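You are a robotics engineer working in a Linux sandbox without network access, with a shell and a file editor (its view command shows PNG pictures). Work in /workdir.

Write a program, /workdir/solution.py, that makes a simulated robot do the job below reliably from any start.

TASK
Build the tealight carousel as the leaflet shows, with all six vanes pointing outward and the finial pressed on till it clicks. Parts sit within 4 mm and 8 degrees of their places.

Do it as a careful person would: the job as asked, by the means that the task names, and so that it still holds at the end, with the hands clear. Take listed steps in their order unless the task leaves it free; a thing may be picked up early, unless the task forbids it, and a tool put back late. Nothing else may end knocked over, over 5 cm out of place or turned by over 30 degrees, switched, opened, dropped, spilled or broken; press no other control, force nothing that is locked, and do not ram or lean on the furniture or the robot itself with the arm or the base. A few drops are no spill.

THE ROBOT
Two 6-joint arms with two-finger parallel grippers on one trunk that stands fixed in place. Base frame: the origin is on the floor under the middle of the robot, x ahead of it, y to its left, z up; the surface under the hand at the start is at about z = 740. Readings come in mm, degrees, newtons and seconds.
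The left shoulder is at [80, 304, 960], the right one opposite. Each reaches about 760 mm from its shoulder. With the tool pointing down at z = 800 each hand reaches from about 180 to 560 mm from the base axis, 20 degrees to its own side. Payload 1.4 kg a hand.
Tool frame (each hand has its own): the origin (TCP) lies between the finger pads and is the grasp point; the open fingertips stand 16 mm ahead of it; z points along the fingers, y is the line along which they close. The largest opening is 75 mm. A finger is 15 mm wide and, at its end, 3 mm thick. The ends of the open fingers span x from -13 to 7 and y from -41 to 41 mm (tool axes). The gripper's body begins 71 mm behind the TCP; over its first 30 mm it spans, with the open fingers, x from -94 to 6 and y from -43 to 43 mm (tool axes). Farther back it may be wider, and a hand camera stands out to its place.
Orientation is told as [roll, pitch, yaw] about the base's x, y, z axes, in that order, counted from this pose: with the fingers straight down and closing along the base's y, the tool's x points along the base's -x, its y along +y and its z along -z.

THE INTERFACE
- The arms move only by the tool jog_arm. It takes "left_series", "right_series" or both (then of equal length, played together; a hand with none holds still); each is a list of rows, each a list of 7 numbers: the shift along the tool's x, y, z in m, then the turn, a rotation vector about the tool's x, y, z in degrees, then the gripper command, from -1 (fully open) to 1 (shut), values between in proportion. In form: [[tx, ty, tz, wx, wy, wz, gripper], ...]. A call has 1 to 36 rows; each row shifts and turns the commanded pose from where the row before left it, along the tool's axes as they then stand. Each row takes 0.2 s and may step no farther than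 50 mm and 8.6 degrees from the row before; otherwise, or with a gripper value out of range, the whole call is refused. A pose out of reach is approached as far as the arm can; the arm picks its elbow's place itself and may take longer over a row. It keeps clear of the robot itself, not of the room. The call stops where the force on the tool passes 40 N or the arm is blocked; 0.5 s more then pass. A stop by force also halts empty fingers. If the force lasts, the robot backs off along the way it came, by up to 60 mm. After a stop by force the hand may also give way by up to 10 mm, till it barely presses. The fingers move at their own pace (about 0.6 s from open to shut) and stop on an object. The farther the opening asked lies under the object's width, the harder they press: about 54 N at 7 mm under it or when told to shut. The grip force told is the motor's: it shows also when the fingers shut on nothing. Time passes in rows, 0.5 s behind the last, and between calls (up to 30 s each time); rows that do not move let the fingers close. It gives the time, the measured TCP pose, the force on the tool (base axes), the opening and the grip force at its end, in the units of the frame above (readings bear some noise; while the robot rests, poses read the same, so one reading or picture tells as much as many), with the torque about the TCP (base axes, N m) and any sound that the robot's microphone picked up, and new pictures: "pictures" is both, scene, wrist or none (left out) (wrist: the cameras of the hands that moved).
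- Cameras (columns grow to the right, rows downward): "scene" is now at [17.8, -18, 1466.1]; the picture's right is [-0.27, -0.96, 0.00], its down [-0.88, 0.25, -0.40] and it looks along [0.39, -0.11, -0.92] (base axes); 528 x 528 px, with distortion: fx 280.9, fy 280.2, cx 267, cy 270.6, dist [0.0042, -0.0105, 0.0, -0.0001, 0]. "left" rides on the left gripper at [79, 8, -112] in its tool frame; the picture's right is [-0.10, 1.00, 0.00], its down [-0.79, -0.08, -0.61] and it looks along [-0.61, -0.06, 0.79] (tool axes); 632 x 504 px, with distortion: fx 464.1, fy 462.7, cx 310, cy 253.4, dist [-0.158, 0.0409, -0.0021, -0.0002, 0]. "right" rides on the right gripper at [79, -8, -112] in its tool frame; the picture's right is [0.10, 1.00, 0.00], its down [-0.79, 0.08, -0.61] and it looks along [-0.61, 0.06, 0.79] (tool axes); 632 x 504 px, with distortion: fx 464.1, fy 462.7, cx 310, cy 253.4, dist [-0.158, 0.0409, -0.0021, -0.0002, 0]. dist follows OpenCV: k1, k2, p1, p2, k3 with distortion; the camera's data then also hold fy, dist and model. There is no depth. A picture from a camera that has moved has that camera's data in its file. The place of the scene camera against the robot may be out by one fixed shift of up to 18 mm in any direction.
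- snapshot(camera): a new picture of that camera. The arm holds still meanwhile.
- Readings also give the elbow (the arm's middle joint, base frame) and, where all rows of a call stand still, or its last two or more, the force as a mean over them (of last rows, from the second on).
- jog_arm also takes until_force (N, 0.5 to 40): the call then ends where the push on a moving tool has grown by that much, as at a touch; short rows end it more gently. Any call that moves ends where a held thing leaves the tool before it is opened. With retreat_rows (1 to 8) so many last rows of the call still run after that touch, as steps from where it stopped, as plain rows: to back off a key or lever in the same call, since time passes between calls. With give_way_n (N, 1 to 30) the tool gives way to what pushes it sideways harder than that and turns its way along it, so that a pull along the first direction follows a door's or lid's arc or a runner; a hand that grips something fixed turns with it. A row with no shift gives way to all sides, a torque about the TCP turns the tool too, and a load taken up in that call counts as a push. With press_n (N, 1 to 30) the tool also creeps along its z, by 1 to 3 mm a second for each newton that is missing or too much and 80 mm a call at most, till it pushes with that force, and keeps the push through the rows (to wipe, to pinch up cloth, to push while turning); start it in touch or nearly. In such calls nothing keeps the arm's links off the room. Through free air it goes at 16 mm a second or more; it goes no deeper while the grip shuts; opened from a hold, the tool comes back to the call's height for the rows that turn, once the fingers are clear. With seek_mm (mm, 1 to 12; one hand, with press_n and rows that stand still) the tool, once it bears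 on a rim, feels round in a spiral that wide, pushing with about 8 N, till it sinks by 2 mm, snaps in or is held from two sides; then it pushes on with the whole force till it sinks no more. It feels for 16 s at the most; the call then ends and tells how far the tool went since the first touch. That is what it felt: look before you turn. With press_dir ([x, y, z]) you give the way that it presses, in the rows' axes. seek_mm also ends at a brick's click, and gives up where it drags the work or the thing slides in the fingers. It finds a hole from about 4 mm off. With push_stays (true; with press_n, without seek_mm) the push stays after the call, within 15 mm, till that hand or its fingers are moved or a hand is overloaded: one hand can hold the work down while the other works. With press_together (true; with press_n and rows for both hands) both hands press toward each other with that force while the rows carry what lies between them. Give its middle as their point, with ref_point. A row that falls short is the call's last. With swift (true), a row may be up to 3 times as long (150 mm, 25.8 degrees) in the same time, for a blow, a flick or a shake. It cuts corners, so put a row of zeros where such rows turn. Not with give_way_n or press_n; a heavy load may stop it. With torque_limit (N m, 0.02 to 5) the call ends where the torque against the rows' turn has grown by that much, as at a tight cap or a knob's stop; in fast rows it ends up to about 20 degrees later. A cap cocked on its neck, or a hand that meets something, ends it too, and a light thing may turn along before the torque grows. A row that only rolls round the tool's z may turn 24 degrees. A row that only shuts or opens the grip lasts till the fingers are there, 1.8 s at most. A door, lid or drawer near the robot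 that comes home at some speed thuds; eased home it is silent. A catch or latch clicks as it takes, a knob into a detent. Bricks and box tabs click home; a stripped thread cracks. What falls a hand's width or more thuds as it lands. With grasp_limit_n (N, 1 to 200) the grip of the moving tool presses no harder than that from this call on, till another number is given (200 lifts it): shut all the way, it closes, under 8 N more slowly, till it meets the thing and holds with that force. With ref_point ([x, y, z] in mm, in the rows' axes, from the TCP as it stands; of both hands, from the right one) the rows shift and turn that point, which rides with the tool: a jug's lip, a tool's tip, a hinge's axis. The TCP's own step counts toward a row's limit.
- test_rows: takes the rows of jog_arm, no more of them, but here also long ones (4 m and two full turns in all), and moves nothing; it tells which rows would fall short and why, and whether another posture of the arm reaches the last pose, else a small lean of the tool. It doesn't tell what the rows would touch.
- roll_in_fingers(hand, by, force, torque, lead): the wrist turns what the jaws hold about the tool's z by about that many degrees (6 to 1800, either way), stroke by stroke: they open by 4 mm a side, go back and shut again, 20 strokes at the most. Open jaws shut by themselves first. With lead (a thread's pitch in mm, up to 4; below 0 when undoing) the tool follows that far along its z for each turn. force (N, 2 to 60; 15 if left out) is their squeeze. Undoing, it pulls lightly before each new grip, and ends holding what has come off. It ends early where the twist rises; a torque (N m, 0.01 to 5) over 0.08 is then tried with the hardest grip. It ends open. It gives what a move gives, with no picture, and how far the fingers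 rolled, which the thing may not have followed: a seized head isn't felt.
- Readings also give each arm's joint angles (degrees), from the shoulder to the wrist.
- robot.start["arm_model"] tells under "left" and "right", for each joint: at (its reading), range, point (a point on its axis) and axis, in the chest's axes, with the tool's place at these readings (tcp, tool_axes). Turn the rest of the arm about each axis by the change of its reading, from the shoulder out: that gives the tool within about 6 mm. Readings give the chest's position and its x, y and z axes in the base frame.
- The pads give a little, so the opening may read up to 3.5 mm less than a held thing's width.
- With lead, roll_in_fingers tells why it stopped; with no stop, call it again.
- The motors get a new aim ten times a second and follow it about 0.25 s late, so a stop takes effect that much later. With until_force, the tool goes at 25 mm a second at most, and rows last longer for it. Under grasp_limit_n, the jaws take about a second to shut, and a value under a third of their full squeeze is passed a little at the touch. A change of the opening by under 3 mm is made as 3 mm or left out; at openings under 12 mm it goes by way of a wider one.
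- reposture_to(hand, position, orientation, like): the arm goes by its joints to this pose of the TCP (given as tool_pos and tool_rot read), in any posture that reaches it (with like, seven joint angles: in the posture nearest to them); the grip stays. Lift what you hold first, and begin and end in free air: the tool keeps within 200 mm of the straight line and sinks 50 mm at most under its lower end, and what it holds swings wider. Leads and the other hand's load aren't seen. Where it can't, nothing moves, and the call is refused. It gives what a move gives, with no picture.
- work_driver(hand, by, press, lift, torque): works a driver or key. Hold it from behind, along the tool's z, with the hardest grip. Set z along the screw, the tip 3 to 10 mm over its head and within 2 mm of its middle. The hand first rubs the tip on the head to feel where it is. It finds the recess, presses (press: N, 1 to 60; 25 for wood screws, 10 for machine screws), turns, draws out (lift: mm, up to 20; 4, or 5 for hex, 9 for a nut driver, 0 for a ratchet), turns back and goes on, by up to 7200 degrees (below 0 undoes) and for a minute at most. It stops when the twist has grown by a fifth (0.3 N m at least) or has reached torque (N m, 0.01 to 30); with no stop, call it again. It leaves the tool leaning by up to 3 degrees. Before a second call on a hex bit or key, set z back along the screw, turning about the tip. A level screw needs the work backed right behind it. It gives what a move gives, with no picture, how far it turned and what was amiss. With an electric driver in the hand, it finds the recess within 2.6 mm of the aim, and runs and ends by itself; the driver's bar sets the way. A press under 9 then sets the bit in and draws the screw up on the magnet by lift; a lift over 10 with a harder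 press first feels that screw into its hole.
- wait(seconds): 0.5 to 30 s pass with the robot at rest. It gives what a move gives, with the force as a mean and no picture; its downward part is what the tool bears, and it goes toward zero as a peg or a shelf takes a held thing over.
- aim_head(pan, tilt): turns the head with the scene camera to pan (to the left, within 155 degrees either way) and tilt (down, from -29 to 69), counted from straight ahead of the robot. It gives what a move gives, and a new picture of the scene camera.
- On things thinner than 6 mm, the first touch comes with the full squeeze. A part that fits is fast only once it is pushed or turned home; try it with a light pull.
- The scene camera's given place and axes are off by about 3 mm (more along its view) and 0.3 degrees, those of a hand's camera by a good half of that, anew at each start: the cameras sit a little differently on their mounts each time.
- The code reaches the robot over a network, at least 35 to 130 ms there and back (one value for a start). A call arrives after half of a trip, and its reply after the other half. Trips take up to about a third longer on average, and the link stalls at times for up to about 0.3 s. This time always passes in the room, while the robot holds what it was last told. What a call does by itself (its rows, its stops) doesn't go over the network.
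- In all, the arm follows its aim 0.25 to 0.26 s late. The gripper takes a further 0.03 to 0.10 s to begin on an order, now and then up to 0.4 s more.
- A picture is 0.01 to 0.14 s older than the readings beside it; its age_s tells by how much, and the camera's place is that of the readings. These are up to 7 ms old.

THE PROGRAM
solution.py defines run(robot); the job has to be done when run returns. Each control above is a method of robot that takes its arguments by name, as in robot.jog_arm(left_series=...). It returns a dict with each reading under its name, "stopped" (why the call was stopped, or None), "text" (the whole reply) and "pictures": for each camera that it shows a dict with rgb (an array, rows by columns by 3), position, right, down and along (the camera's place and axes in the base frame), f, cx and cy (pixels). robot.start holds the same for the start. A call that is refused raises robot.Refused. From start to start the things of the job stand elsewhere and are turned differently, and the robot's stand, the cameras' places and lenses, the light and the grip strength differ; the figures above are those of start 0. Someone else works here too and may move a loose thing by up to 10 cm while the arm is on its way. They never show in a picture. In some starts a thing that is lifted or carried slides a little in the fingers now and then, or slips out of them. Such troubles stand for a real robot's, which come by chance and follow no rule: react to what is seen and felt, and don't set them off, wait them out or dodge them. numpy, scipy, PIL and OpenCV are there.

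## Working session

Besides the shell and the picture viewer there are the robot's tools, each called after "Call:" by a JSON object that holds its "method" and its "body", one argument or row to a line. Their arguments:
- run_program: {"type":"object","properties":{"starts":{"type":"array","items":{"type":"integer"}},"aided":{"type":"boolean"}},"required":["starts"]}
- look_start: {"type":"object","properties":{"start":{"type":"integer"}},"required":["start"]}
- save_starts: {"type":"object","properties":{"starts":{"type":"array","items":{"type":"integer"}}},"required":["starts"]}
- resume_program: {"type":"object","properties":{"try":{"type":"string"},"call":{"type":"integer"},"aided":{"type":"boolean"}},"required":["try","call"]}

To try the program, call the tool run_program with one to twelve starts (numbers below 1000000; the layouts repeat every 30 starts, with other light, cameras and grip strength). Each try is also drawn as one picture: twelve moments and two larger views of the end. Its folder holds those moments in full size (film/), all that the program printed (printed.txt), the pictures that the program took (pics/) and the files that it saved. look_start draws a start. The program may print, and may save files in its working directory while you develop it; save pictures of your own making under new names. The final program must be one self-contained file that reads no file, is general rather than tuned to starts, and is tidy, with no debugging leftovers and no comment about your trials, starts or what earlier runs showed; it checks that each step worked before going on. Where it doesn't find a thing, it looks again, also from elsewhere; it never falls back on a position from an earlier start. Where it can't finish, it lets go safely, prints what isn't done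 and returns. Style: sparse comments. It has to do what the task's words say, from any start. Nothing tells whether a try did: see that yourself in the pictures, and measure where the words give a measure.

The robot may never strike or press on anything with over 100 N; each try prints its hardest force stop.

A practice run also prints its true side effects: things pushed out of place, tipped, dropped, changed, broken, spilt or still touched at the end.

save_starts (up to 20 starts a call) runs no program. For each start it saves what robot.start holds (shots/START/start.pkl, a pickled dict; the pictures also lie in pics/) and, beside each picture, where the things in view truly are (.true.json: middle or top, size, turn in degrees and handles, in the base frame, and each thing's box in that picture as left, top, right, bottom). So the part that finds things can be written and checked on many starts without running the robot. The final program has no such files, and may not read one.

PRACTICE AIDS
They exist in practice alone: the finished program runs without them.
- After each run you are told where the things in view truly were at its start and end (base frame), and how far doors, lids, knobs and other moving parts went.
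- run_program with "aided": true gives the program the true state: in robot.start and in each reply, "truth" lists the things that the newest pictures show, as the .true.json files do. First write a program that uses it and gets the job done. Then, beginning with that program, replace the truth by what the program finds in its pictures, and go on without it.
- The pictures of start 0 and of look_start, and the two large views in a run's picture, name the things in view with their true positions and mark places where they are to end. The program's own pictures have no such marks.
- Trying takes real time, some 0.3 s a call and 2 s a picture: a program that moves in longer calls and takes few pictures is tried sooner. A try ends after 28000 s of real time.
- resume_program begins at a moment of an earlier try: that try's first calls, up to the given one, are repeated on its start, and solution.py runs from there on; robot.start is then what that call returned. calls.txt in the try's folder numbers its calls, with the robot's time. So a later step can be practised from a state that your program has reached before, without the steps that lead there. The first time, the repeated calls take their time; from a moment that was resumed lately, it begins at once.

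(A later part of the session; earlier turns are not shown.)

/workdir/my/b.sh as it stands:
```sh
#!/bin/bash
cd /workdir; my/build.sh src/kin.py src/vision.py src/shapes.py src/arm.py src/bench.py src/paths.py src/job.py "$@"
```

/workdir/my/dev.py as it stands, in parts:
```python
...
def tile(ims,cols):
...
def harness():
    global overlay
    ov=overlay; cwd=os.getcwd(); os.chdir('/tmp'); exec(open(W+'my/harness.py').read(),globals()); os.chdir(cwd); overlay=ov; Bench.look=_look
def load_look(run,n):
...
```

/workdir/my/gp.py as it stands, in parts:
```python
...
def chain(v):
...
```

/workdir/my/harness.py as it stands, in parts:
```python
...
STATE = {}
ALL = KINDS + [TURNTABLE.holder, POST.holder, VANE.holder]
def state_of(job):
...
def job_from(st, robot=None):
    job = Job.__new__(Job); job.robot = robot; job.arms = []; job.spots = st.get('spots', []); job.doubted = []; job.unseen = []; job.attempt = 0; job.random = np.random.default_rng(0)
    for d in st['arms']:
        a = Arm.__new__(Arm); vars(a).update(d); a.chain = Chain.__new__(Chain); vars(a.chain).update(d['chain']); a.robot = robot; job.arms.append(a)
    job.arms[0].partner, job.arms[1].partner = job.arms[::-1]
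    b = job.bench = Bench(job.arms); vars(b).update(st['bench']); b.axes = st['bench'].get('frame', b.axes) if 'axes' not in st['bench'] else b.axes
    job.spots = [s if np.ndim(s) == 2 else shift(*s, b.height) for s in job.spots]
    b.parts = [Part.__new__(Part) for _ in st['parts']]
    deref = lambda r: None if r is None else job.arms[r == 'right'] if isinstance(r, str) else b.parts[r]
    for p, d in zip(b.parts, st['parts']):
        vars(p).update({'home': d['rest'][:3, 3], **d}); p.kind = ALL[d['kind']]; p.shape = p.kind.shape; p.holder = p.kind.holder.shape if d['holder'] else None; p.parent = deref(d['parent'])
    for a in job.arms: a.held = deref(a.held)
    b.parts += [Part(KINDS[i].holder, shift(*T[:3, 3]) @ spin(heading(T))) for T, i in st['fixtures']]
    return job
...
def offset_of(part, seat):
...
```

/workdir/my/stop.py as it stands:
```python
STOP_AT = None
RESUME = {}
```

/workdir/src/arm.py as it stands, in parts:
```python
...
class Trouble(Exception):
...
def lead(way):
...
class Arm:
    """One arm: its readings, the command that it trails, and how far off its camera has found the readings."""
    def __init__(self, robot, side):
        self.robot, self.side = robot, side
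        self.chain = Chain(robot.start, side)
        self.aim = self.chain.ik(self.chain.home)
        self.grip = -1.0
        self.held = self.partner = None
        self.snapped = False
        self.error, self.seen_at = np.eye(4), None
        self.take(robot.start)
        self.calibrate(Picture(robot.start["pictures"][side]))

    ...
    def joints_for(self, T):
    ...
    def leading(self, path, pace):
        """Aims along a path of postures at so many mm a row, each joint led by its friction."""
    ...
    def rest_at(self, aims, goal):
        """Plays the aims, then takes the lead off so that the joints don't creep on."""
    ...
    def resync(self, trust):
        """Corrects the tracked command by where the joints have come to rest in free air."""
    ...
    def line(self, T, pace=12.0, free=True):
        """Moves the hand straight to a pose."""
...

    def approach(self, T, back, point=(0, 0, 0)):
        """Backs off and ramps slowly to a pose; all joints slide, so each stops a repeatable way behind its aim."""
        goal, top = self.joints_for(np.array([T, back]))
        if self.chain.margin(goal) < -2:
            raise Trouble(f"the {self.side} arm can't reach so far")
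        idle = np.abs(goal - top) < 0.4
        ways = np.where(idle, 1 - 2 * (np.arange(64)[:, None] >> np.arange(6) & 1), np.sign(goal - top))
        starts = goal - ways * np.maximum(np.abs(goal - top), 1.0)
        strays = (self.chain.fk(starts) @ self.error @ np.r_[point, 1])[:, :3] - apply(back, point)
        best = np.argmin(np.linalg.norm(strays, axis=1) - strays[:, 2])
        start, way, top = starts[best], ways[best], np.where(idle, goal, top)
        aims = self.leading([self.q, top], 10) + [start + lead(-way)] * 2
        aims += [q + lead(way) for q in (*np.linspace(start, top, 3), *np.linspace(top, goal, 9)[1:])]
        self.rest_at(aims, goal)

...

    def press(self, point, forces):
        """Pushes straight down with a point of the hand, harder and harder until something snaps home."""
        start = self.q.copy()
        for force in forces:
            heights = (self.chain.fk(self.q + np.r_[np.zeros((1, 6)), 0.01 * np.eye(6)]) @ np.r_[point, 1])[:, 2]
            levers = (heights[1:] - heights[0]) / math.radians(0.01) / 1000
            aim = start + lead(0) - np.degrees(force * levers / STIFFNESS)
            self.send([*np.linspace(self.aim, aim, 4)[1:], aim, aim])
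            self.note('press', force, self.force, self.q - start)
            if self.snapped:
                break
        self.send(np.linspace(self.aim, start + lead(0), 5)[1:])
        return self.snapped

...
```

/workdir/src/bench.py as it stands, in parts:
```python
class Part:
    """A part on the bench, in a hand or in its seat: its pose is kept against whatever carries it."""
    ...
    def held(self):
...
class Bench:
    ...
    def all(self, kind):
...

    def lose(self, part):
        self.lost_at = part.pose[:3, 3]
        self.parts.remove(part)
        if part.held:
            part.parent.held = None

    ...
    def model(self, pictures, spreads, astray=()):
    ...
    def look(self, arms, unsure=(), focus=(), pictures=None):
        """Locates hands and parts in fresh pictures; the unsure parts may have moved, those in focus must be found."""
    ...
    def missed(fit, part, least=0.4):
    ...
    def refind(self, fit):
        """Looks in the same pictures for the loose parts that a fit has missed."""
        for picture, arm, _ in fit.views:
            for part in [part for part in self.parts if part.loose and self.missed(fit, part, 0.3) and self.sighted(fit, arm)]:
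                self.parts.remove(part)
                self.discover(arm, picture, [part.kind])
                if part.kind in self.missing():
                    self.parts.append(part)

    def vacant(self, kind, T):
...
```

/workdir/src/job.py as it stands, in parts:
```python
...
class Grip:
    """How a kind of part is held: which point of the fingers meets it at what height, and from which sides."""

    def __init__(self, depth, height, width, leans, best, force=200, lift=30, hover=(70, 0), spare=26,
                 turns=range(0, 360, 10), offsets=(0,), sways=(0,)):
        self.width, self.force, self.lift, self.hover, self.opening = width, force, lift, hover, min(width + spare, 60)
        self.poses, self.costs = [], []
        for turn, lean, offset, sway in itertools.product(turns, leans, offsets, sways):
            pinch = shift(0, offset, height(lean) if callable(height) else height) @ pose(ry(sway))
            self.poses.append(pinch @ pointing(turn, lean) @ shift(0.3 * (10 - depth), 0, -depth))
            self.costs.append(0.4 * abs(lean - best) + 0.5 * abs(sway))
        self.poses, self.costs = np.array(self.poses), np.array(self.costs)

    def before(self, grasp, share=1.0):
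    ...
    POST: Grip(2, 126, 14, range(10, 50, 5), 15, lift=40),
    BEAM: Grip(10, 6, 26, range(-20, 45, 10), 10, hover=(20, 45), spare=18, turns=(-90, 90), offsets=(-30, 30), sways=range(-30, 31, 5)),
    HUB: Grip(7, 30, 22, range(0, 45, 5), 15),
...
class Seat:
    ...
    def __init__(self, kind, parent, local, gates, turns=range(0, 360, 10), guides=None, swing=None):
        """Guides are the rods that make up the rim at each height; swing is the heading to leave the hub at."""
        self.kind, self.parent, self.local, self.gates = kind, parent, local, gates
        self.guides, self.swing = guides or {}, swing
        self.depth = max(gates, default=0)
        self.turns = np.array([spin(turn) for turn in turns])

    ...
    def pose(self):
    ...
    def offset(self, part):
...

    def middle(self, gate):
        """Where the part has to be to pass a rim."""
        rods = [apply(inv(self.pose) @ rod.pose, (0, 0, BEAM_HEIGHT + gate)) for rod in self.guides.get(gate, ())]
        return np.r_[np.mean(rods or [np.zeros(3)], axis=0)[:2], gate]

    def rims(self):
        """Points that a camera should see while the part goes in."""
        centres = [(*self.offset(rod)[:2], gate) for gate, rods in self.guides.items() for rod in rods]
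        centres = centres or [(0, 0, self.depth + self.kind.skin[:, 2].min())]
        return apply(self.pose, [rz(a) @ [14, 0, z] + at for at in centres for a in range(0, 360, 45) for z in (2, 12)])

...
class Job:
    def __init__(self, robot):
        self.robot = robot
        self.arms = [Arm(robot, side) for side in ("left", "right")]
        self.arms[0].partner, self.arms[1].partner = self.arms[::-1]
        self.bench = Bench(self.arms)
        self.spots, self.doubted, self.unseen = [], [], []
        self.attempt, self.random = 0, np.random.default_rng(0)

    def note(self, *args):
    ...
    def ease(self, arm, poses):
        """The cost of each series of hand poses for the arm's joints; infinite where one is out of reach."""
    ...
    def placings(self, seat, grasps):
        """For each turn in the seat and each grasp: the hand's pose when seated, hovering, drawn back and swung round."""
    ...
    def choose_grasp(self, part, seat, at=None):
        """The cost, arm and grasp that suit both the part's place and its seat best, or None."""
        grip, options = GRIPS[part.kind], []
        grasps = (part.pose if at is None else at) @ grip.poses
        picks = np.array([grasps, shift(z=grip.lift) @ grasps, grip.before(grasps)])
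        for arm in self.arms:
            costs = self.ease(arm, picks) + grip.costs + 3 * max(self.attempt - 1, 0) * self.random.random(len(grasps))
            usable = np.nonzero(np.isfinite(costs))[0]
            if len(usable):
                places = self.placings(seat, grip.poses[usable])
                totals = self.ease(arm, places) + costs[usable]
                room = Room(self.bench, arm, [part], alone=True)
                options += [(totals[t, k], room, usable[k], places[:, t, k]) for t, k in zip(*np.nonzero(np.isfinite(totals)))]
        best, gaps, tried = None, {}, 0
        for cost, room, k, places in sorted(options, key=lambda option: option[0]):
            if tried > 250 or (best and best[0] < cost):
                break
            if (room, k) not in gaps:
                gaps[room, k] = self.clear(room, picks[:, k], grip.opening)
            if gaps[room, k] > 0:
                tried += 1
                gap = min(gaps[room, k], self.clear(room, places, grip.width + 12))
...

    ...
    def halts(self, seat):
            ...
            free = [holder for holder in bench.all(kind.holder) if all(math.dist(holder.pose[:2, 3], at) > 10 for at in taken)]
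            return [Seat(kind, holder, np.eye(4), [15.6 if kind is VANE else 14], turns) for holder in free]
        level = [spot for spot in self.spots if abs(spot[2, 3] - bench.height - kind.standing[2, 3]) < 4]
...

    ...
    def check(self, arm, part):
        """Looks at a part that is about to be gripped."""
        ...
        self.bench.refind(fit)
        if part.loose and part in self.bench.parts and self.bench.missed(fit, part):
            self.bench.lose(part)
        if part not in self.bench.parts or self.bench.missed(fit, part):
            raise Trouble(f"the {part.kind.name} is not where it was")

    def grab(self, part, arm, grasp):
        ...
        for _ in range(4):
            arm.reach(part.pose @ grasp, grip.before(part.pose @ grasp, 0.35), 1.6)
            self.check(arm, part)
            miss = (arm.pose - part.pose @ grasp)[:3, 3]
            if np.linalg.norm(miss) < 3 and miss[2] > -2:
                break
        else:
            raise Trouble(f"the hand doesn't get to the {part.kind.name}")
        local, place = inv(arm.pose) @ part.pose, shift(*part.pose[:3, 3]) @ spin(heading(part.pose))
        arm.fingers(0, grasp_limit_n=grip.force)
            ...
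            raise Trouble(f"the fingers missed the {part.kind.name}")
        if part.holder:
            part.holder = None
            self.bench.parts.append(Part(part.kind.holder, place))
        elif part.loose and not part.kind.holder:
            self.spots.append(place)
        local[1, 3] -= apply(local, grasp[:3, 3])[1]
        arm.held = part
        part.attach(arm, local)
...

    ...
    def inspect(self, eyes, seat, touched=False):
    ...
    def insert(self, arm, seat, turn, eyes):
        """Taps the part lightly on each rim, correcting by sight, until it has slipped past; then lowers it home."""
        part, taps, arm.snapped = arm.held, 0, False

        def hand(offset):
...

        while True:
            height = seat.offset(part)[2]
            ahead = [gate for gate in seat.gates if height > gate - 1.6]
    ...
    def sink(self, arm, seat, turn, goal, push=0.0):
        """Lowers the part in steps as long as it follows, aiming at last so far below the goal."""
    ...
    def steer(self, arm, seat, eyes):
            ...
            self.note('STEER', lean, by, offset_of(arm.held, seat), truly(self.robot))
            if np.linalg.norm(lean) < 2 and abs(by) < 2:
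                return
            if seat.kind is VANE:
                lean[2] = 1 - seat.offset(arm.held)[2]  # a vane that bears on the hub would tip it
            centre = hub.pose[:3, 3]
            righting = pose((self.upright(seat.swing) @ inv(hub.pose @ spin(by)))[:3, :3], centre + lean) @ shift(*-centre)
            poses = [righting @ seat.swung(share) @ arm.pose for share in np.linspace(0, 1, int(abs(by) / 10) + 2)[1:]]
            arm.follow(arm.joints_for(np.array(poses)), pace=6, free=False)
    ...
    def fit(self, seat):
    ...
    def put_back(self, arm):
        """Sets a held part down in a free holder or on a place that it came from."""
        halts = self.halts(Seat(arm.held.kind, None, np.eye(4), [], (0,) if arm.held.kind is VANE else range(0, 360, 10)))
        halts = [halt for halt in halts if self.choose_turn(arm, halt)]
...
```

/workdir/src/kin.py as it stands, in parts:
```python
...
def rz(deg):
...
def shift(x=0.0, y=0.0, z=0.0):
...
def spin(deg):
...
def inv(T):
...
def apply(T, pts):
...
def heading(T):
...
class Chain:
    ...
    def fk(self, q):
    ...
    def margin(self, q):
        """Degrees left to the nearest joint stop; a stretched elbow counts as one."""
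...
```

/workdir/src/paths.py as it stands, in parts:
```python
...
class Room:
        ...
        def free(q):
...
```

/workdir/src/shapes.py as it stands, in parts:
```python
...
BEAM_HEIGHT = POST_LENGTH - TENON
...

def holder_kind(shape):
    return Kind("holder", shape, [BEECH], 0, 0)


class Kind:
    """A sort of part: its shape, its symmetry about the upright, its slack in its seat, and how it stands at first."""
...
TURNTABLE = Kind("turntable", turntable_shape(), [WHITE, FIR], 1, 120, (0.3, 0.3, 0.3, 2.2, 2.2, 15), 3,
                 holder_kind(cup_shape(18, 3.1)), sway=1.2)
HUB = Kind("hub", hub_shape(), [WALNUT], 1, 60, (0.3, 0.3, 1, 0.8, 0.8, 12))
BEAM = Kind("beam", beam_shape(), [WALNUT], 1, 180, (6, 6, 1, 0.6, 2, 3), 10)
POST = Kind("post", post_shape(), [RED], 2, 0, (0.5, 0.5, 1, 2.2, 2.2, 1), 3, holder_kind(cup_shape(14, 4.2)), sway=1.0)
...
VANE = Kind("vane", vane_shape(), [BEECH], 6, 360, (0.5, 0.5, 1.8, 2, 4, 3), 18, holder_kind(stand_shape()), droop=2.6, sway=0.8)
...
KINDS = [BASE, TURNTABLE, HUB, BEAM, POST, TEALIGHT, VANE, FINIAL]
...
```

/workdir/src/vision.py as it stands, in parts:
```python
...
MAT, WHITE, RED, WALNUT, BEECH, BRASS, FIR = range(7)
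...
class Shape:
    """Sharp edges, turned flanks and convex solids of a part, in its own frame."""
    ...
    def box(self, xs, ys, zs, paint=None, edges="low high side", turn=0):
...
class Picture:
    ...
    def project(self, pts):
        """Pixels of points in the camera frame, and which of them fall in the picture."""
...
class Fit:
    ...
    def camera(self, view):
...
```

```bash
cd /workdir && sed -n 40,80p my/dev.py; sed -n '/^class Shape/,/^class Picture/p' src/vision.py | grep -E "def |\"\"\"" ; grep -n -E "def |\"\"\"" src/vision.py | sed -n '/class Picture/,$p' | head -5; sed -n '/^class Fit/,$p' src/vision.py
```

```text
                if name_pred(n): f.shapes[n]=base
            f.solve((reach,reach))
            idx=f.indexed(); m=6*len(idx); H=np.zeros((m+len(keys),)*2); g=np.zeros(m+len(keys))
            for v in f.views:
                for n in f.shapes:
                    mk=f.samples(v,n); pts,tans=mk[:,:3],mk[:,3:6]
                    if len(pts)<4: continue
                    uv,nr,_=f.imaged(v,n,mk); off,w=v[0].find_edges(uv,nr,mk[:,6:],reach)
                    miss,J,_=f.edge_rows(v,n,mk,uv+off[:,None]*nr,nr,idx)
                    D=np.zeros((len(pts),len(keys)))
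                    if name_pred(n):
                        eye=apply(inv(f.poses[n]),f.camera(v)[:3,3])
                        from scipy.spatial import cKDTree
                        for j,s in enumerate(vars_):
                            E_=s.edges(eye); P,T_=E_[:,:3],E_[:,3:6]
                            _,i=cKDTree(np.c_[P,3*T_]).query(np.c_[pts,3*tans])
                            dd=P[i]-pts; tu=tans/np.linalg.norm(tans,axis=1)[:,None]; dd-=tu*(dd*tu).sum(1)[:,None]
                            dd[np.linalg.norm(dd,axis=1)>0.05]=0
                            D[:,j]=((f.imaged(v,n,np.c_[pts+dd,tans])[0]-uv)*nr).sum(1)/0.02
                    J=np.c_[J,D]; w=w/(1+(miss/(0.35*reach))**2)**2
                    H+=J.T@(J*w[:,None]); g+=J.T@(miss*w)
            for t in f.ties:
                miss,J=f.tie_rows(t,idx); H[:m,:m]+=J.T@J; g[:m]+=J.T@miss
            A=np.linalg.inv(H[:m,:m]); B=H[m:,:m]
            HH+=H[m:,m:]-B@A@B.T; gg+=g[m:]-B@A@g[:m]
        d=np.linalg.solve(HH,gg); sd=np.sqrt(np.diag(np.linalg.inv(HH)))
        for k,x in zip(keys,d): dims[k]+=float(np.clip(x,-1,1))
    if verbose: print(' '.join(f'{k}={dims[k]:.2f}({s:.2f})' for k,s in zip(keys,sd)))
    return dims
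_logs={}
def getlog(run):
    if run not in _logs: _logs[run]=pickle.load(open(W+f'runs/{run}/log.pkl','rb'))
    return _logs[run]
def logged(run,k):
    L=getlog(run); e=L[k]; r=e[-1]; side=e[1]
    pic=Picture(r['pictures'][side]); T=read_pose(r,side); return pic,T,inv(T)@pic.read,r[side+'_opening']
def rectify(pic,cam,T,xs,zs,res=8):
    """view of the vertical plane through the axis of T, facing the camera"""
    eye=apply(inv(T),cam[:3,3]); u=unit([-eye[1],eye[0],0])
    X,Z=np.meshgrid(np.arange(xs[0],xs[1],1/res),np.arange(zs[1],zs[0],-1/res))
    P=X[...,None]*u+Z[...,None]*np.array([0,0,1.]); uv,_=pic.project(apply(inv(cam)@T,P))
    """Sharp edges, turned flanks and convex solids of a part, in its own frame."""
    def __init__(self, step=1.5):
    def mark(self, pts, tangents, cue):
    def line(self, a, b, cue=PLAIN):
    def outline(self, pts, cue=PLAIN):
    def circle(self, r, z, at=(0, 0), cue=PLAIN):
    def solid(self, pts, paint=None):
    def prism(self, low, high, paint=None, edges="low high side"):
    def box(self, xs, ys, zs, paint=None, edges="low high side", turn=0):
    def turned(self, profile, paint=None, rims=(), at=(0, 0), cue=PLAIN, flanks=True):
        """A body of revolution from (radius, height) pairs; rims lists the corners that show as circles."""
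    def edges(self, eye):
        """Rows of point, direction and cue for the edges as seen from the eye."""
    def distances(self, pts):
        """Roughly how far the points lie outside each solid."""
    def skin(self):
        """Points spread over the solids' surfaces."""
    def hides(self, eye, pts, swell=-0.12):
        """Which of the points lie behind this shape's solids."""
def rectangle(xs, ys, z, turn=0):
class Fit:
    """Poses of hands and parts, adjusted together until their edges match the pictures."""

    def __init__(self):
        self.poses, self.free, self.shapes, self.blockers = {}, [], {}, []
        self.views, self.ties, self.muted = [], [], []
        self.scores, self.evidence, self.grounds = {}, {}, {}

    def add(self, name, T, shape=None, spread=None, parent=None, rest=None):
        """A body; with spread (mm x3, degrees x3, its own axes) it may move that far from its rest against its parent."""
        self.poses[name] = T.copy()
        if shape is not None:
            self.shapes[name] = shape
        if spread is not None:
            if rest is None:
                rest = T if parent is None else inv(self.poses[parent]) @ T
            self.free.append(name)
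            self.tie(name, parent, rest, spread)

    def tie(self, name, parent, rest, spread, point=(0, 0, 0)):
        self.ties.append((name, parent, inv(rest), 1 / np.r_[spread[:3], np.radians(spread[3:])], shift(*point)))

    def block(self, name, shape, swell=1.0):
        self.blockers.append((name, shape, swell))

    def view(self, picture, carrier, mount):
        self.views.append((picture, carrier, mount))

    def camera(self, view):
        return self.poses[view[1]] @ view[2]

    def samples(self, view, name, spacing=3.0):
        """The visible edge points of a body, thinned out to an even spacing in the picture."""
        eye, T = self.camera(view)[:3, 3], self.poses[name]
        marks = self.shapes[name].edges(apply(inv(T), eye))
        uv, normals, ok = self.imaged(view, name, marks)
        keep = np.nonzero(ok)[0]
        for other, shape, swell in [(n, s, -0.12 if n == name else 0.3) for n, s in self.shapes.items()] + self.blockers:
            if len(keep):
                back = inv(self.poses[other])
                keep = keep[~shape.hides(apply(back, eye), apply(back @ T, marks[keep, :3]), swell)]
        cells = np.floor(uv[keep] / spacing) @ [2, 4000] + (np.abs(normals[keep, 0]) > 0.7)
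        return marks[keep[np.unique(cells, return_index=True)[1]]]

    def imaged(self, view, name, marks):
        T = inv(self.camera(view)) @ self.poses[name]
        uv, ok = view[0].project(apply(T, marks[:, :3]))
        along = view[0].project(apply(T, marks[:, :3] + 0.1 * marks[:, 3:6]))[0] - uv
        size = np.linalg.norm(along, axis=1)
        return uv, along[:, ::-1] * [1, -1] / np.maximum(size, 1e-9)[:, None], ok & (size > 0.02)

    def indexed(self):
        return {name: 6 * k for k, name in enumerate(self.free)}

    def prior(self):
        index = self.indexed()
        H, g = np.zeros((6 * len(index),) * 2), np.zeros(6 * len(index))
        for tie in self.ties:
            miss, J = self.tie_rows(tie, index)
            H += J.T @ J
            g += J.T @ miss
        return H, g

    def step(self, delta):
        for name, k in self.indexed().items():
            self.poses[name] = nudged(self.poses[name], delta[k:k + 6])

    def search(self, names=None, views=None):
        """Coarse match: patches of edges vote over their shifts, and the poses that suit them best are taken."""
        index = self.indexed()
        H, g = self.prior()
        views = self.views if views is None else views
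        names = self.shapes if names is None else names
        H += sum(known for (k, name), known in self.evidence.items() if name not in names or self.views[k] not in views)
        cover = np.linalg.inv(H)
        patches = []
        for view in views:
            for name in names:
                marks = self.samples(view, name, 4.0)
                if len(marks) < 8 or (view, name) in self.muted:
                    continue
                marks = marks[::1 + len(marks) // 320]
                uv, normals, _ = self.imaged(view, name, marks)
                size = np.clip(np.ptp(uv, axis=0).max() / 3.5, 30, 80)
                cells = np.floor((uv - uv.min(0)) / size) @ [1, 100]
                for cell in np.unique(cells):
                    own = cells == cell
                    middle = np.tile(marks[own].mean(0), (2, 1))
                    J = self.edge_rows(view, name, middle, np.zeros((2, 2)), np.eye(2), index)[1]
                    reach = int(np.clip(2.8 * np.sqrt(np.diag(J @ cover @ J.T).max()), 4, 48))
                    span = np.arange(-reach, reach + 1.0)
                    shifts = np.stack(np.meshgrid(span, span), -1).reshape(-1, 1, 2)
                    votes = view[0].edge_strength(uv[own] + shifts, normals[own], marks[own, 6:]).sum(1)
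                    patches.append((J, reach, votes.reshape(len(span), -1).astype(np.float32)))
        if not patches:
            return self
        root = np.linalg.cholesky(cover)
        axes = root @ np.linalg.svd(np.vstack([p[0] for p in patches]) @ root, full_matrices=False)[2].T[:, :18]
        random = np.random.default_rng(0)
        best = np.zeros((1, axes.shape[1]))
        gain = np.sqrt(np.mean([np.sum((J @ axes) ** 2, axis=0) for J, _, _ in patches], axis=0))
        for blur in (None, 4, 3, 2, 2, 1, 1, 0, 0):
            jitter = 1.0 if blur is None else np.minimum((blur + 0.8) / np.maximum(gain, 1e-6), 0.5)
            count = 6000 if blur is None else 1800
            tries = np.vstack([best, best[random.integers(len(best), size=count)] + jitter * random.normal(size=(count, len(gain)))])
            score = -0.25 * (tries ** 2).sum(1)
            for J, reach, votes in patches:
                if blur != 0:
                    width = 4 if blur is None else blur
                    votes = cv2.GaussianBlur(cv2.dilate(votes, np.ones((width + 1 | 1,) * 2, np.uint8)), (0, 0), 0.5 * width)
                at = (tries @ (J @ axes).T + reach).astype(np.float32)
                score += cv2.remap(votes, at[None, :, 0], at[None, :, 1], cv2.INTER_LINEAR)[0]
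            best = tries[np.argsort(-score)[:200 if blur is None or blur > 2 else 60]]
        self.step(axes @ best[0])
        return self

    def solve(self, reaches=(3, 2.5, 2, 1.5), names=None):
        """Fine match of the named bodies' edges, each within so many pixels; bodies that don't match lose their say."""
        index = self.indexed()
        for turn, reach in enumerate(reaches):
            if turn % 2 == 0:
                sets = [(k, name, self.samples(view, name)) for k, view in enumerate(self.views)
                        for name in self.shapes if (names is None or name in names) and (view, name) not in self.muted]
                sets = [s for s in sets if len(s[2]) > 3]
            found = []
            for k, name, marks in sets:
                uv, normals, _ = self.imaged(self.views[k], name, marks)
                offset, weight = self.views[k][0].find_edges(uv, normals, marks[:, 6:], reach)
                share = np.mean((np.abs(offset) < 1.2) & (weight > 0.25))
                found.append((uv + offset[:, None] * normals, normals, weight, np.clip(5 * share - 1.5, 0, 1) if reach <= 2 else 1))
            for _ in range(2):
                H, g = self.prior()
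                self.scores, self.evidence, self.grounds = {}, {}, {}
                for (k, name, marks), (goal, normals, weight, say) in zip(sets, found):
                    miss, J, slope = self.edge_rows(self.views[k], name, marks, goal, normals, index)
                    w = say * weight / (1 + (miss / (0.4 * reach)) ** 2) ** 2 / max(1.0, 0.4 * reach) ** 2
                    self.evidence[k, name] = J.T @ (J * w[:, None])
                    H += self.evidence[k, name]
                    g += J.T @ (miss * w)
                    hit = (np.abs(miss) < 0.8) & (weight > 0.25)
                    self.scores[k, name] = int(hit.sum()), len(miss)
                    self.grounds[k, name] = np.array([slope[hit].T @ slope[hit], slope.T @ slope])
                self.step(np.linalg.solve(H, g))
        return self

    def edge_rows(self, view, name, marks, goal, normals, index):
        picture, carrier, mount = view
        T = inv(self.camera(view)) @ self.poses[name]
        seen = apply(T, marks[:, :3])
        uv = picture.project(seen)[0]
        grad = np.stack([((picture.project(seen + 0.01 * e)[0] - uv) * normals).sum(1) * 100 for e in np.eye(3)], 1)
        J = np.zeros((len(marks), 6 * len(index)))
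        if name in index:
            own = grad @ T[:3, :3]
            J[:, index[name]:index[name] + 6] += np.c_[own, np.cross(marks[:, :3], own)]
        if carrier in index:
            own = grad @ mount[:3, :3].T
            J[:, index[carrier]:index[carrier] + 6] -= np.c_[own, np.cross(apply(mount, seen), own)]
        return ((goal - uv) * normals).sum(1), J, grad @ T[:3, :3] / np.linalg.norm(grad, axis=1, keepdims=True)

    def tie_rows(self, tie, index):
        name, parent, back, weight, point = tie
        relative = (self.poses[name] if parent is None else inv(self.poses[parent]) @ self.poses[name]) @ point
        error = back @ relative
        J = np.zeros((6, 6 * len(index)))
        own = np.eye(6)
        own[:3, :3] = error[:3, :3]
        if name in index:
            J[:, index[name]:index[name] + 6] = own @ adjoint(inv(point))
        if parent in index:
            J[:, index[parent]:index[parent] + 6] = -own @ adjoint(inv(relative))
        return -twist(error) * weight, J * weight[:, None]

    def match(self, name):
        """The share of a body's visible edge points that were found, and their number."""
        hits, count = np.sum([(0, 0)] + [s for (k, n), s in self.scores.items() if n == name], axis=0)
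        return hits / max(count, 1), count

    def merit(self):
        return sum(hits - 0.3 * count for hits, count in self.scores.values())

    def firmness(self, name):
        """The share of found edge points among those that pin a body down, in its worst direction."""
        hits, every = np.sum([np.array([np.eye(3)] * 2)] + [g for (k, n), g in self.grounds.items() if n == name], axis=0)
        return np.linalg.eigvals(np.linalg.solve(every, hits)).real.min()


def adjoint(T):
    R, (x, y, z) = T[:3, :3], T[:3, 3]
    return np.block([[R, np.array([[0, -z, y], [z, 0, -x], [-y, x, 0]]) @ R], [np.zeros((3, 3)), R]])
```

```bash
cd /workdir && grep -n "def load_look" -A12 my/dev.py; cat > my/riser.py <<'EOF'
exec(open('/workdir/my/dev.py').read()); harness()
ims=[]
for run,n in [('027_start20',229),('027_start19',278),('027_start13',312),('027_start13',334)]:
    job,k=load_look(run,n); fit=job.bench.look(**k); v=fit.views[0]
    beam=job.bench.all(BEAM)[0]; T=inv(fit.camera(v))@fit.poses[beam]
    Y,X=np.meshgrid(np.arange(-110,110,0.2),np.arange(-40,40,0.2))
    uv,ok=v[0].project(apply(T,np.stack([X,Y,0*X],-1)))
    im=cv2.remap(v[0].rgb[:,:,::-1],uv[...,0].astype('f4'),uv[...,1].astype('f4'),cv2.INTER_CUBIC); im=np.ascontiguousarray((255*(im/255.)**0.7).astype('u1'))
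    for y in range(-100,101,10): cv2.line(im,((y+110)*5,0),((y+110)*5,12 if y%50 else 30),(255,255,255)); 
    for x in range(-30,31,10): cv2.line(im,(0,(x+40)*5),(20 if x else 40,(x+40)*5),(255,255,255))
    ims.append(im[25:-25])
cv2.imwrite(W+'my/a.png',tile(ims,1))
EOF
python my/riser.py
```

```text
90:def load_look(run,n):
91-    st=pickle.load(open(W+f'runs/{run}/look_{n}.pkl','rb')); job=job_from(st); pics={}
92-    for side,d in st['pictures'].items():
93-        p=Picture.__new__(Picture); vars(p).update(d); p.rgb=cv2.imdecode(d['png'],1); p.soft=cv2.GaussianBlur(p.rgb.astype(np.float32),(0,0),0.7); p.gradients=p.paints=None
94-        pics[job.arms[side=='right']]=p
95-    return job,dict(arms=list(pics),pictures=pics,unsure=[job.bench.parts[k] for k in st['unsure']],focus=[job.bench.parts[k] for k in st.get('focus',[])])
96-def around(fit,view,pt,half):
97-    uv=view[0].project(apply(inv(fit.camera(view)),np.array([pt])))[0][0]; return (uv[0]-half,uv[1]-half,uv[0]+half,uv[1]+half)
```

View /workdir/my/a.png

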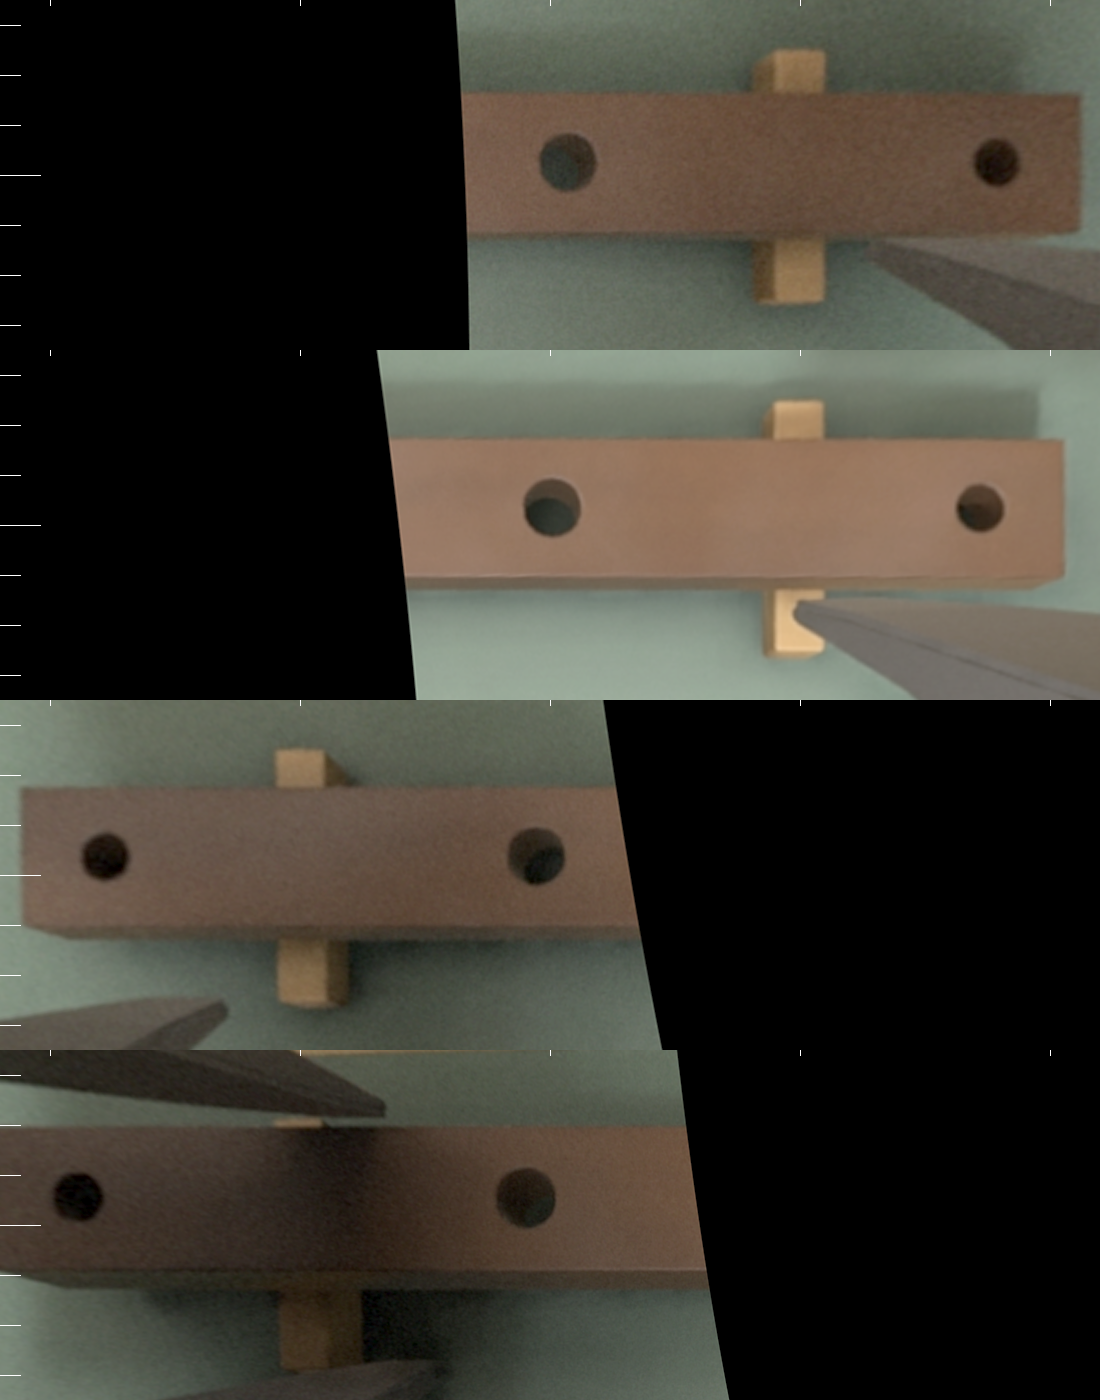

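```bash
cd /workdir && python - <<'EOF'
def sub(p,*pairs):
    s=open(p).read()
    for a,b in pairs:
        assert s.count(a)==1,(p,a,s.count(a))
        s=s.replace(a,b)
    open(p,'w').write(s)
sub('src/shapes.py',
('''def holder_kind(shape):
    return Kind("holder", shape, [BEECH], 0, 0)
''','''def risers_shape():
    s = Shape(1.0)
    for y in (-50, 50):
        s.box((-25, 25), (y - 5, y + 5), (-10, 0), BEECH)
    return s


def holder_kind(shape):
    return Kind("holder", shape, [BEECH], 0, 0)
'''),
('(6, 6, 1, 0.6, 2, 3), 10)','(6, 6, 1, 0.6, 2, 3), 10, holder_kind(risers_shape()))'))
s=open('src/arm.py').read()
old=s[s.index("    def approach("):s.index("    def press(")]
sub('src/arm.py',(old,'''    def approach(self, T, back, point=(0, 0, 0), again=False):
        """Backs off and ramps slowly to a pose; all joints slide, so each stops a repeatable way behind its aim."""
        goal, top = self.joints_for(np.array([T, back]))
        if self.chain.margin(goal) < -2:
            raise Trouble(f"the {self.side} arm can't reach so far")
        ways = self.way[None] if again else 1 - 2 * (np.arange(64)[:, None] >> np.arange(6) & 1)
        ways = np.where((goal - top) * ways > (-0.8 if again else -0.4), ways, -ways)
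        starts = goal - ways * np.maximum((goal - top) * ways, 1.0)
        strays = (self.chain.fk(starts) @ self.error @ np.r_[point, 1])[:, :3] - apply(back, point)
        best = np.argmin(np.linalg.norm(strays, axis=1) - strays[:, 2])
        start, self.way = starts[best], ways[best]
        top = np.where((goal - top) * self.way < 0.4, goal, top)
        aims = self.leading([self.q, top], 10) + [start + lead(-self.way)] * 2
        aims += [q + lead(self.way) for q in (*np.linspace(start, top, 3), *np.linspace(top, goal, 9)[1:])]
        self.rest_at(aims, goal)

    def reach(self, T, back, tolerance, point=(0, 0, 0), tries=4):
        """Brings a point of the hand to its place, approaching afresh until it is near enough; tells if the way is free."""
        for attempt in range(tries):
            aim = self.aim
            self.approach(T, back, point, attempt > 0)
            miss = apply(T, point) - apply(self.pose, point)
            self.note('reach', miss)
            if attempt and miss[2] < -4.5:
                return False
            self.resync(0.6 if attempt else 0.9)
            if np.linalg.norm(miss) < tolerance:
                break
        return True

'''.replace("            aim = self.aim\n","")),
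("        self.snapped = False\n        self.error","        self.snapped, self.way = False, np.ones(6)\n        self.error"))
s=open('src/job.py').read()
old=s[s.index("    def middle(self, gate):"):s.index("    def rims(")]
old2=s[s.index("        while True:\n            height = seat.offset"):s.index("        snaps = ")]
sub('src/job.py',(old,'''    def gauge(self, part):
        """Notes where the part has to be to pass each rim; rods that it already sits on don't count, as it drags them."""
        for gate, rods in self.guides.items():
            if all(self.offset(part)[2] > top + 2 for top in self.guides if self.guides[top] == rods):
                tips = [apply(inv(self.pose) @ rod.pose, (0, 0, BEAM_HEIGHT + gate)) for rod in rods]
                self.middles[gate] = np.r_[np.mean(tips, axis=0)[:2], gate]

'''),
("        self.depth = max(gates, default=0)\n","        self.depth, self.middles = max(gates, default=0), {gate: np.array([0, 0, gate]) for gate in gates}\n"),
(old2,'''        seat.gauge(part)
        while True:
            height = seat.offset(part)[2]
            ahead = [gate for gate in seat.gates if height > gate - 1.6]
            if not ahead:
                break
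            if taps > 6 + 3 * len(seat.gates):
                raise Trouble(f"the {part.kind.name} doesn't go in")
            gate = ahead[0]
            room = min([23] + [passed - gate - 7 for passed in seat.gates if passed > gate])
            if gate < seat.depth and height > gate + room:
                self.sink(arm, seat, turn, seat.middles[gate] + [0, 0, room - 4])
                self.inspect(eyes, seat, True)
                seat.gauge(part)
            arm.reach(hand(seat.middles[gate] + [0, 0, 6]), hand(seat.middles[gate] + [0, 0, room]), 1.3, part.local[:3, 3], 3)
            self.inspect(eyes, seat, height < gate + 3 or gate < seat.depth)
            seat.gauge(part)
            self.note('poised', gate, offset_of(part, seat), seat.middles[gate])
            aim = seat.middles[gate] + rz(137 * taps) @ [0.6 * (taps > len(seat.gates)), 0, 0]
            arm.approach(hand(aim - [0, 0, plunge]), hand(aim + [0, 0, 14]), part.local[:3, 3], True)
            self.note('tap', seat.offset(part) - aim, arm.force)
            self.inspect(eyes, seat, True)
            self.note('seen', gate, offset_of(part, seat), seat.middles[gate])
            taps, plunge = taps + 1, min(plunge + 1.5, 7) if seat.offset(part)[2] > gate + 0.7 else max(plunge - 0.5, 3.5)
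'''),
("part, taps, arm.snapped = arm.held, 0, False","part, taps, plunge, arm.snapped = arm.held, 0, 3.5, False"),
('''            if np.linalg.norm(lean) < 2 and abs(by) < 2:
                return
            if seat.kind is VANE:
                lean[2] = 1 - seat.offset(arm.held)[2]  # a vane that bears on the hub would tip it
''','''            if seat.kind is VANE:
                lean[2] = 1 - seat.offset(arm.held)[2]  # a vane that bears on the hub would tip it
            if np.linalg.norm(lean[:2]) < 2 and lean[2] > -1.3 and abs(by) < 2:
                return
'''),
('''            arm.reach(part.pose @ grasp, grip.before(part.pose @ grasp, 0.35), 1.6)
            self.check(arm, part)
            miss = (arm.pose - part.pose @ grasp)[:3, 3]
            if np.linalg.norm(miss) < 3 and miss[2] > -2:
                break
        else:
            raise Trouble(f"the hand doesn't get to the {part.kind.name}")
''','''            free = arm.reach(part.pose @ grasp, grip.before(part.pose @ grasp, 0.35), 1.6)
            self.check(arm, part)
            miss = (arm.pose - part.pose @ grasp)[:3, 3]
            there = np.linalg.norm(miss) < 3 and miss[2] > -2
            if there or not free:
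                break
        if not there:
            self.shunned.append(part.pose @ grasp)
            raise Trouble(f"the hand doesn't get to the {part.kind.name}")
'''),
('''        for arm in self.arms:
            costs = self.ease(arm, picks) + grip.costs +''','''        shunned = sum(20 * (np.linalg.norm((grasps - T)[:, :3] * [40, 40, 40, 1], axis=(1, 2)) < 18) for T in self.shunned)
        for arm in self.arms:
            costs = self.ease(arm, picks) + grip.costs + shunned +'''),
("self.spots, self.doubted, self.unseen = [], [], []","self.spots, self.shunned, self.doubted, self.unseen = [], [], [], []"),
("[15.6 if kind is VANE else 14], turns) for holder in free]","{VANE: [15.6], BEAM: []}.get(kind, [14]), turns) for holder in free]"),
("(0,) if arm.held.kind is VANE else range(0, 360, 10)))","range(0, 360, arm.held.kind.period or 10)))"),
('''        if part.holder:
            part.holder = None
            self.bench.parts.append(Part(part.kind.holder, place))
        elif part.loose and not part.kind.holder:
            self.spots.append(place)
''','''        if part.loose and not part.kind.holder:
            self.spots.append(place)
        self.bench.part_from_holder(part)
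'''))
sub('src/bench.py',
('''    def lose(self, part):
        self.lost_at''','''    def part_from_holder(self, part):
        """Makes a part's holder a thing of its own, which stays where it is."""
        if part.holder:
            part.holder = None
            self.parts.append(Part(part.kind.holder, shift(*part.pose[:3, 3]) @ spin(heading(part.pose))))

    def lose(self, part):
        self.lost_at'''),
('''        self.parts.append(part)
        fit = self.model({arm: picture}''','''        if len(self.all(part.kind.holder)) + sum(other.holder is part.holder for other in self.parts) >= part.kind.count:
            part.holder = None
        self.parts.append(part)
        fit = self.model({arm: picture}'''))
sub('my/harness.py',("job.unseen = [];","job.unseen = []; job.shunned = [];"),("ALL = KINDS + [TURNTABLE.holder, POST.holder, VANE.holder]","ALL = KINDS + [TURNTABLE.holder, POST.holder, VANE.holder, BEAM.holder]"),
("a = Arm.__new__(Arm); vars(a).update(d);","a = Arm.__new__(Arm); a.way = np.ones(6); vars(a).update(d);"))
EOF
cat my/sim_plan.py
```

```text
exec(open('/workdir/my/dev.py').read()); harness()
class R: pass
for s in [int(a) for a in sys.argv[1:]] or range(30):
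    r=R(); r.start=pickle.load(open(W+f'shots/{s}/start.pkl','rb')); job=Job(r); b=job.bench
    truth_map(job,[t for f in glob.glob(W+f'shots/{s}/pics/*.true.json') for t in json.load(open(f))['things']])
    base=b.all(BASE)[0]; tt=b.all(TURNTABLE)[0]; hub=b.all(HUB)[0]; out=[]; t0=time.time()
    x,y,_=base.pose[:3,3]-job.arms[1].chain.foot; sw=math.degrees(math.atan2(y,x))
    steps=[(p,Seat(TEALIGHT,base,shift(*at,SLAB),[6.2])) for p,at in zip(b.all(TEALIGHT),RINGS)]+[(tt,Seat(TURNTABLE,base,shift(0,0,8),[14],(0,120,240)))]
    steps+=[(p,Seat(POST,base,shift(0,y,8),[14])) for p,y in zip(b.all(POST),(-80,80))]+[(b.all(BEAM)[0],Seat(BEAM,base,shift(0,0,162),[84],(0,180))),(hub,Seat(HUB,tt,shift(0,0,193),[45],sw+HANDY-heading(base.pose)+np.arange(0,360,60)))]
    steps+=[(v,Seat(VANE,hub,shift(36,0,16),[15.6],(0,),swing=sw+HANDY-60)) for v in b.all(VANE)]+[(b.all(FINIAL)[0],Seat(FINIAL,hub,shift(0,0,36),[12],swing=sw+HANDY))]
    for p,seat in steps:
        if p.kind is VANE:
            hub.local=inv(tt.pose)@base.pose@shift(0,0,201)@spin(sw+HANDY-heading(base.pose))
        c=job.choose_grasp(p,seat)
        if p.kind in (BEAM,) and c: el=f'e{c[1].joints_for(p.pose@c[2])[2]:.0f}'
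        out.append(p.kind.name[:1]+(':--' if c is None else f'{c[1].side[0]}{tilt(c[2]@pose(DOWN)):.0f}'+(el if p.kind is BEAM else '')))
        if p.holder: b.parts.append(Part(p.kind.holder,p.pose)); p.holder=None
        p.attach(seat.parent,seat.local@(spin(0) if p.kind is not VANE else shift(-72,0,0)@spin(180)))
    print(s,base.pose[:2,3].round().astype(int),*out,flush=True)
```

```bash
cd /workdir && cat > my/sub.py <<'EOF'
def sub(p,*pairs):
    p='/workdir/'+p; s=open(p).read()
    for a,b in pairs:
        if isinstance(a,tuple):
            assert s.count(a[0])==1,(p,a[0],s.count(a[0])); i=s.index(a[0]); j=s.index(a[1],i+1) if a[1] else len(s); s=s[:i]+b+s[j:]
        else:
            assert s.count(a)==1,(p,a,s.count(a)); s=s.replace(a,b)
    open(p,'w').write(s)
EOF
python - <<'EOF'
exec(open('/workdir/my/sub.py').read())
sub('src/bench.py',('''                self.parts.remove(part)
                self.discover''','''                self.part_from_holder(part)
                self.parts.remove(part)
                self.discover'''))
sub('src/job.py',
('''self.bench.missed(fit, part):
            self.bench.lose(part)''','''self.bench.missed(fit, part):
            self.bench.part_from_holder(part)
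            self.bench.lose(part)'''),
('''    def __init__(self, depth, height''','''    def __init__(self, depths, height'''),
("for turn, lean, offset, sway in itertools.product(turns, leans, offsets, sways):","for turn, lean, offset, sway, depth in itertools.product(turns, leans, offsets, sways, np.ravel(depths)):"),
("0.5 * abs(sway))","0.5 * abs(sway) + 2.2 * (depth - np.min(depths)))"),
("BEAM: Grip(10, 6, 26, range(-20, 45, 10), 10, hover=(20, 45), spare=18, turns=(-90, 90), offsets=(-30, 30), sways=range(-30, 31, 5)),",
 "BEAM: Grip((4, 6, 8, 10, 12), 6, 26, range(-20, 45, 10), 10, hover=(20, 45), spare=15, turns=(-90, 90),\n               offsets=(-30, -20, 20, 30), sways=range(-30, 31, 5)),"))
sub('my/sim_plan.py',("el=f'e{c[1].joints_for(p.pose@c[2])[2]:.0f}'","el=f'(sw{np.degrees(np.arcsin(c[2][2,1])):.0f} d{np.linalg.norm(c[2][:3,3]-[0,round(c[2][1,3]/10)*10,6]):.0f} y{c[2][1,3]:.0f} m{c[1].chain.margin(c[1].joints_for(job.placings(seat,c[2][None])[1,:,0])).max():.0f} {time.time()-t1:.1f}s)'"),("        c=job.choose_grasp","        t1=time.time(); c=job.choose_grasp"))
EOF
python my/sim_plan.py 0 4 9 12 13 19 20 24
```

```text
0 [ 479 -201] tr15 tr15 tr10 tr10 tr45 pr20 pr30 br27(sw25 d10 y-28 m23 0.6s) hr30 vr30 vr30 vr30 vr30 vr30 vr30 fr45
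4 [ 464 -127] tr10 tr25 tr10 tr20 tl45 pr30 pl30 br22(sw-20 d8 y28 m20 0.4s) hr35 vr25 vr25 vr25 vr30 vr30 vr30 f:--
9 [ 517 -187] tr20 tr25 tr10 tr20 tr55 pr30 pr40 br25(sw-25 d10 y30 m20 0.4s) hr35 vr35 vr40 vr35 vr40 vr40 vr40 f:--
12 [ 461 -165] tr10 tr15 tr10 tr15 tl50 pr25 pl35 br22(sw-20 d8 y28 m22 0.5s) hr30 vr20 vr20 vr20 vr30 vr30 vr30 fr45
13 [ 513 -204] tr20 tr25 tr10 tr15 tr55 pr25 pr35 br25(sw-25 d10 y30 m21 0.5s) hr35 vr35 vr35 vr35 vr35 vr35 vr35 f:--
19 [470 -43] tr20 tl25 tl20 tl10 tl35 pl40 pl20 br31(sw-30 d12 y29 m23 0.6s) hl40 v:-- v:-- v:-- vr40 vr40 vr40 fl45
20 [ 411 -176] tr10 tr25 tr10 tr10 tr45 pr20 pr30 br10(sw10 d4 y-28 m11 0.5s) hr25 v:-- v:-- v:-- vr25 vr25 vr25 fr40
24 [ 517 -179] tr20 tr25 tr10 tr20 tr60 pr30 pr40 br25(sw-25 d10 y20 m20 0.4s) hr35 vr35 vr40 vr40 vr40 vr40 vr40 f:--
```

```bash
cd /workdir && sed -i 's/Grip((4, 6, 8, 10, 12), 6, 26/Grip((4, 6, 8, 10), 6, 26/; s/sways=range(-30, 31, 5)/sways=range(-25, 26, 5)/' src/job.py && python my/sim_plan.py 19 && my/b.sh my/harness.py my/stop.py my/full.py
```

```text
19 [470 -43] tr20 tl25 tl20 tl10 tl35 pl40 pl20 br27(sw-25 d10 y18 m16 0.4s) hl40 v:-- v:-- v:-- vr40 vr40 vr40 fl45
```

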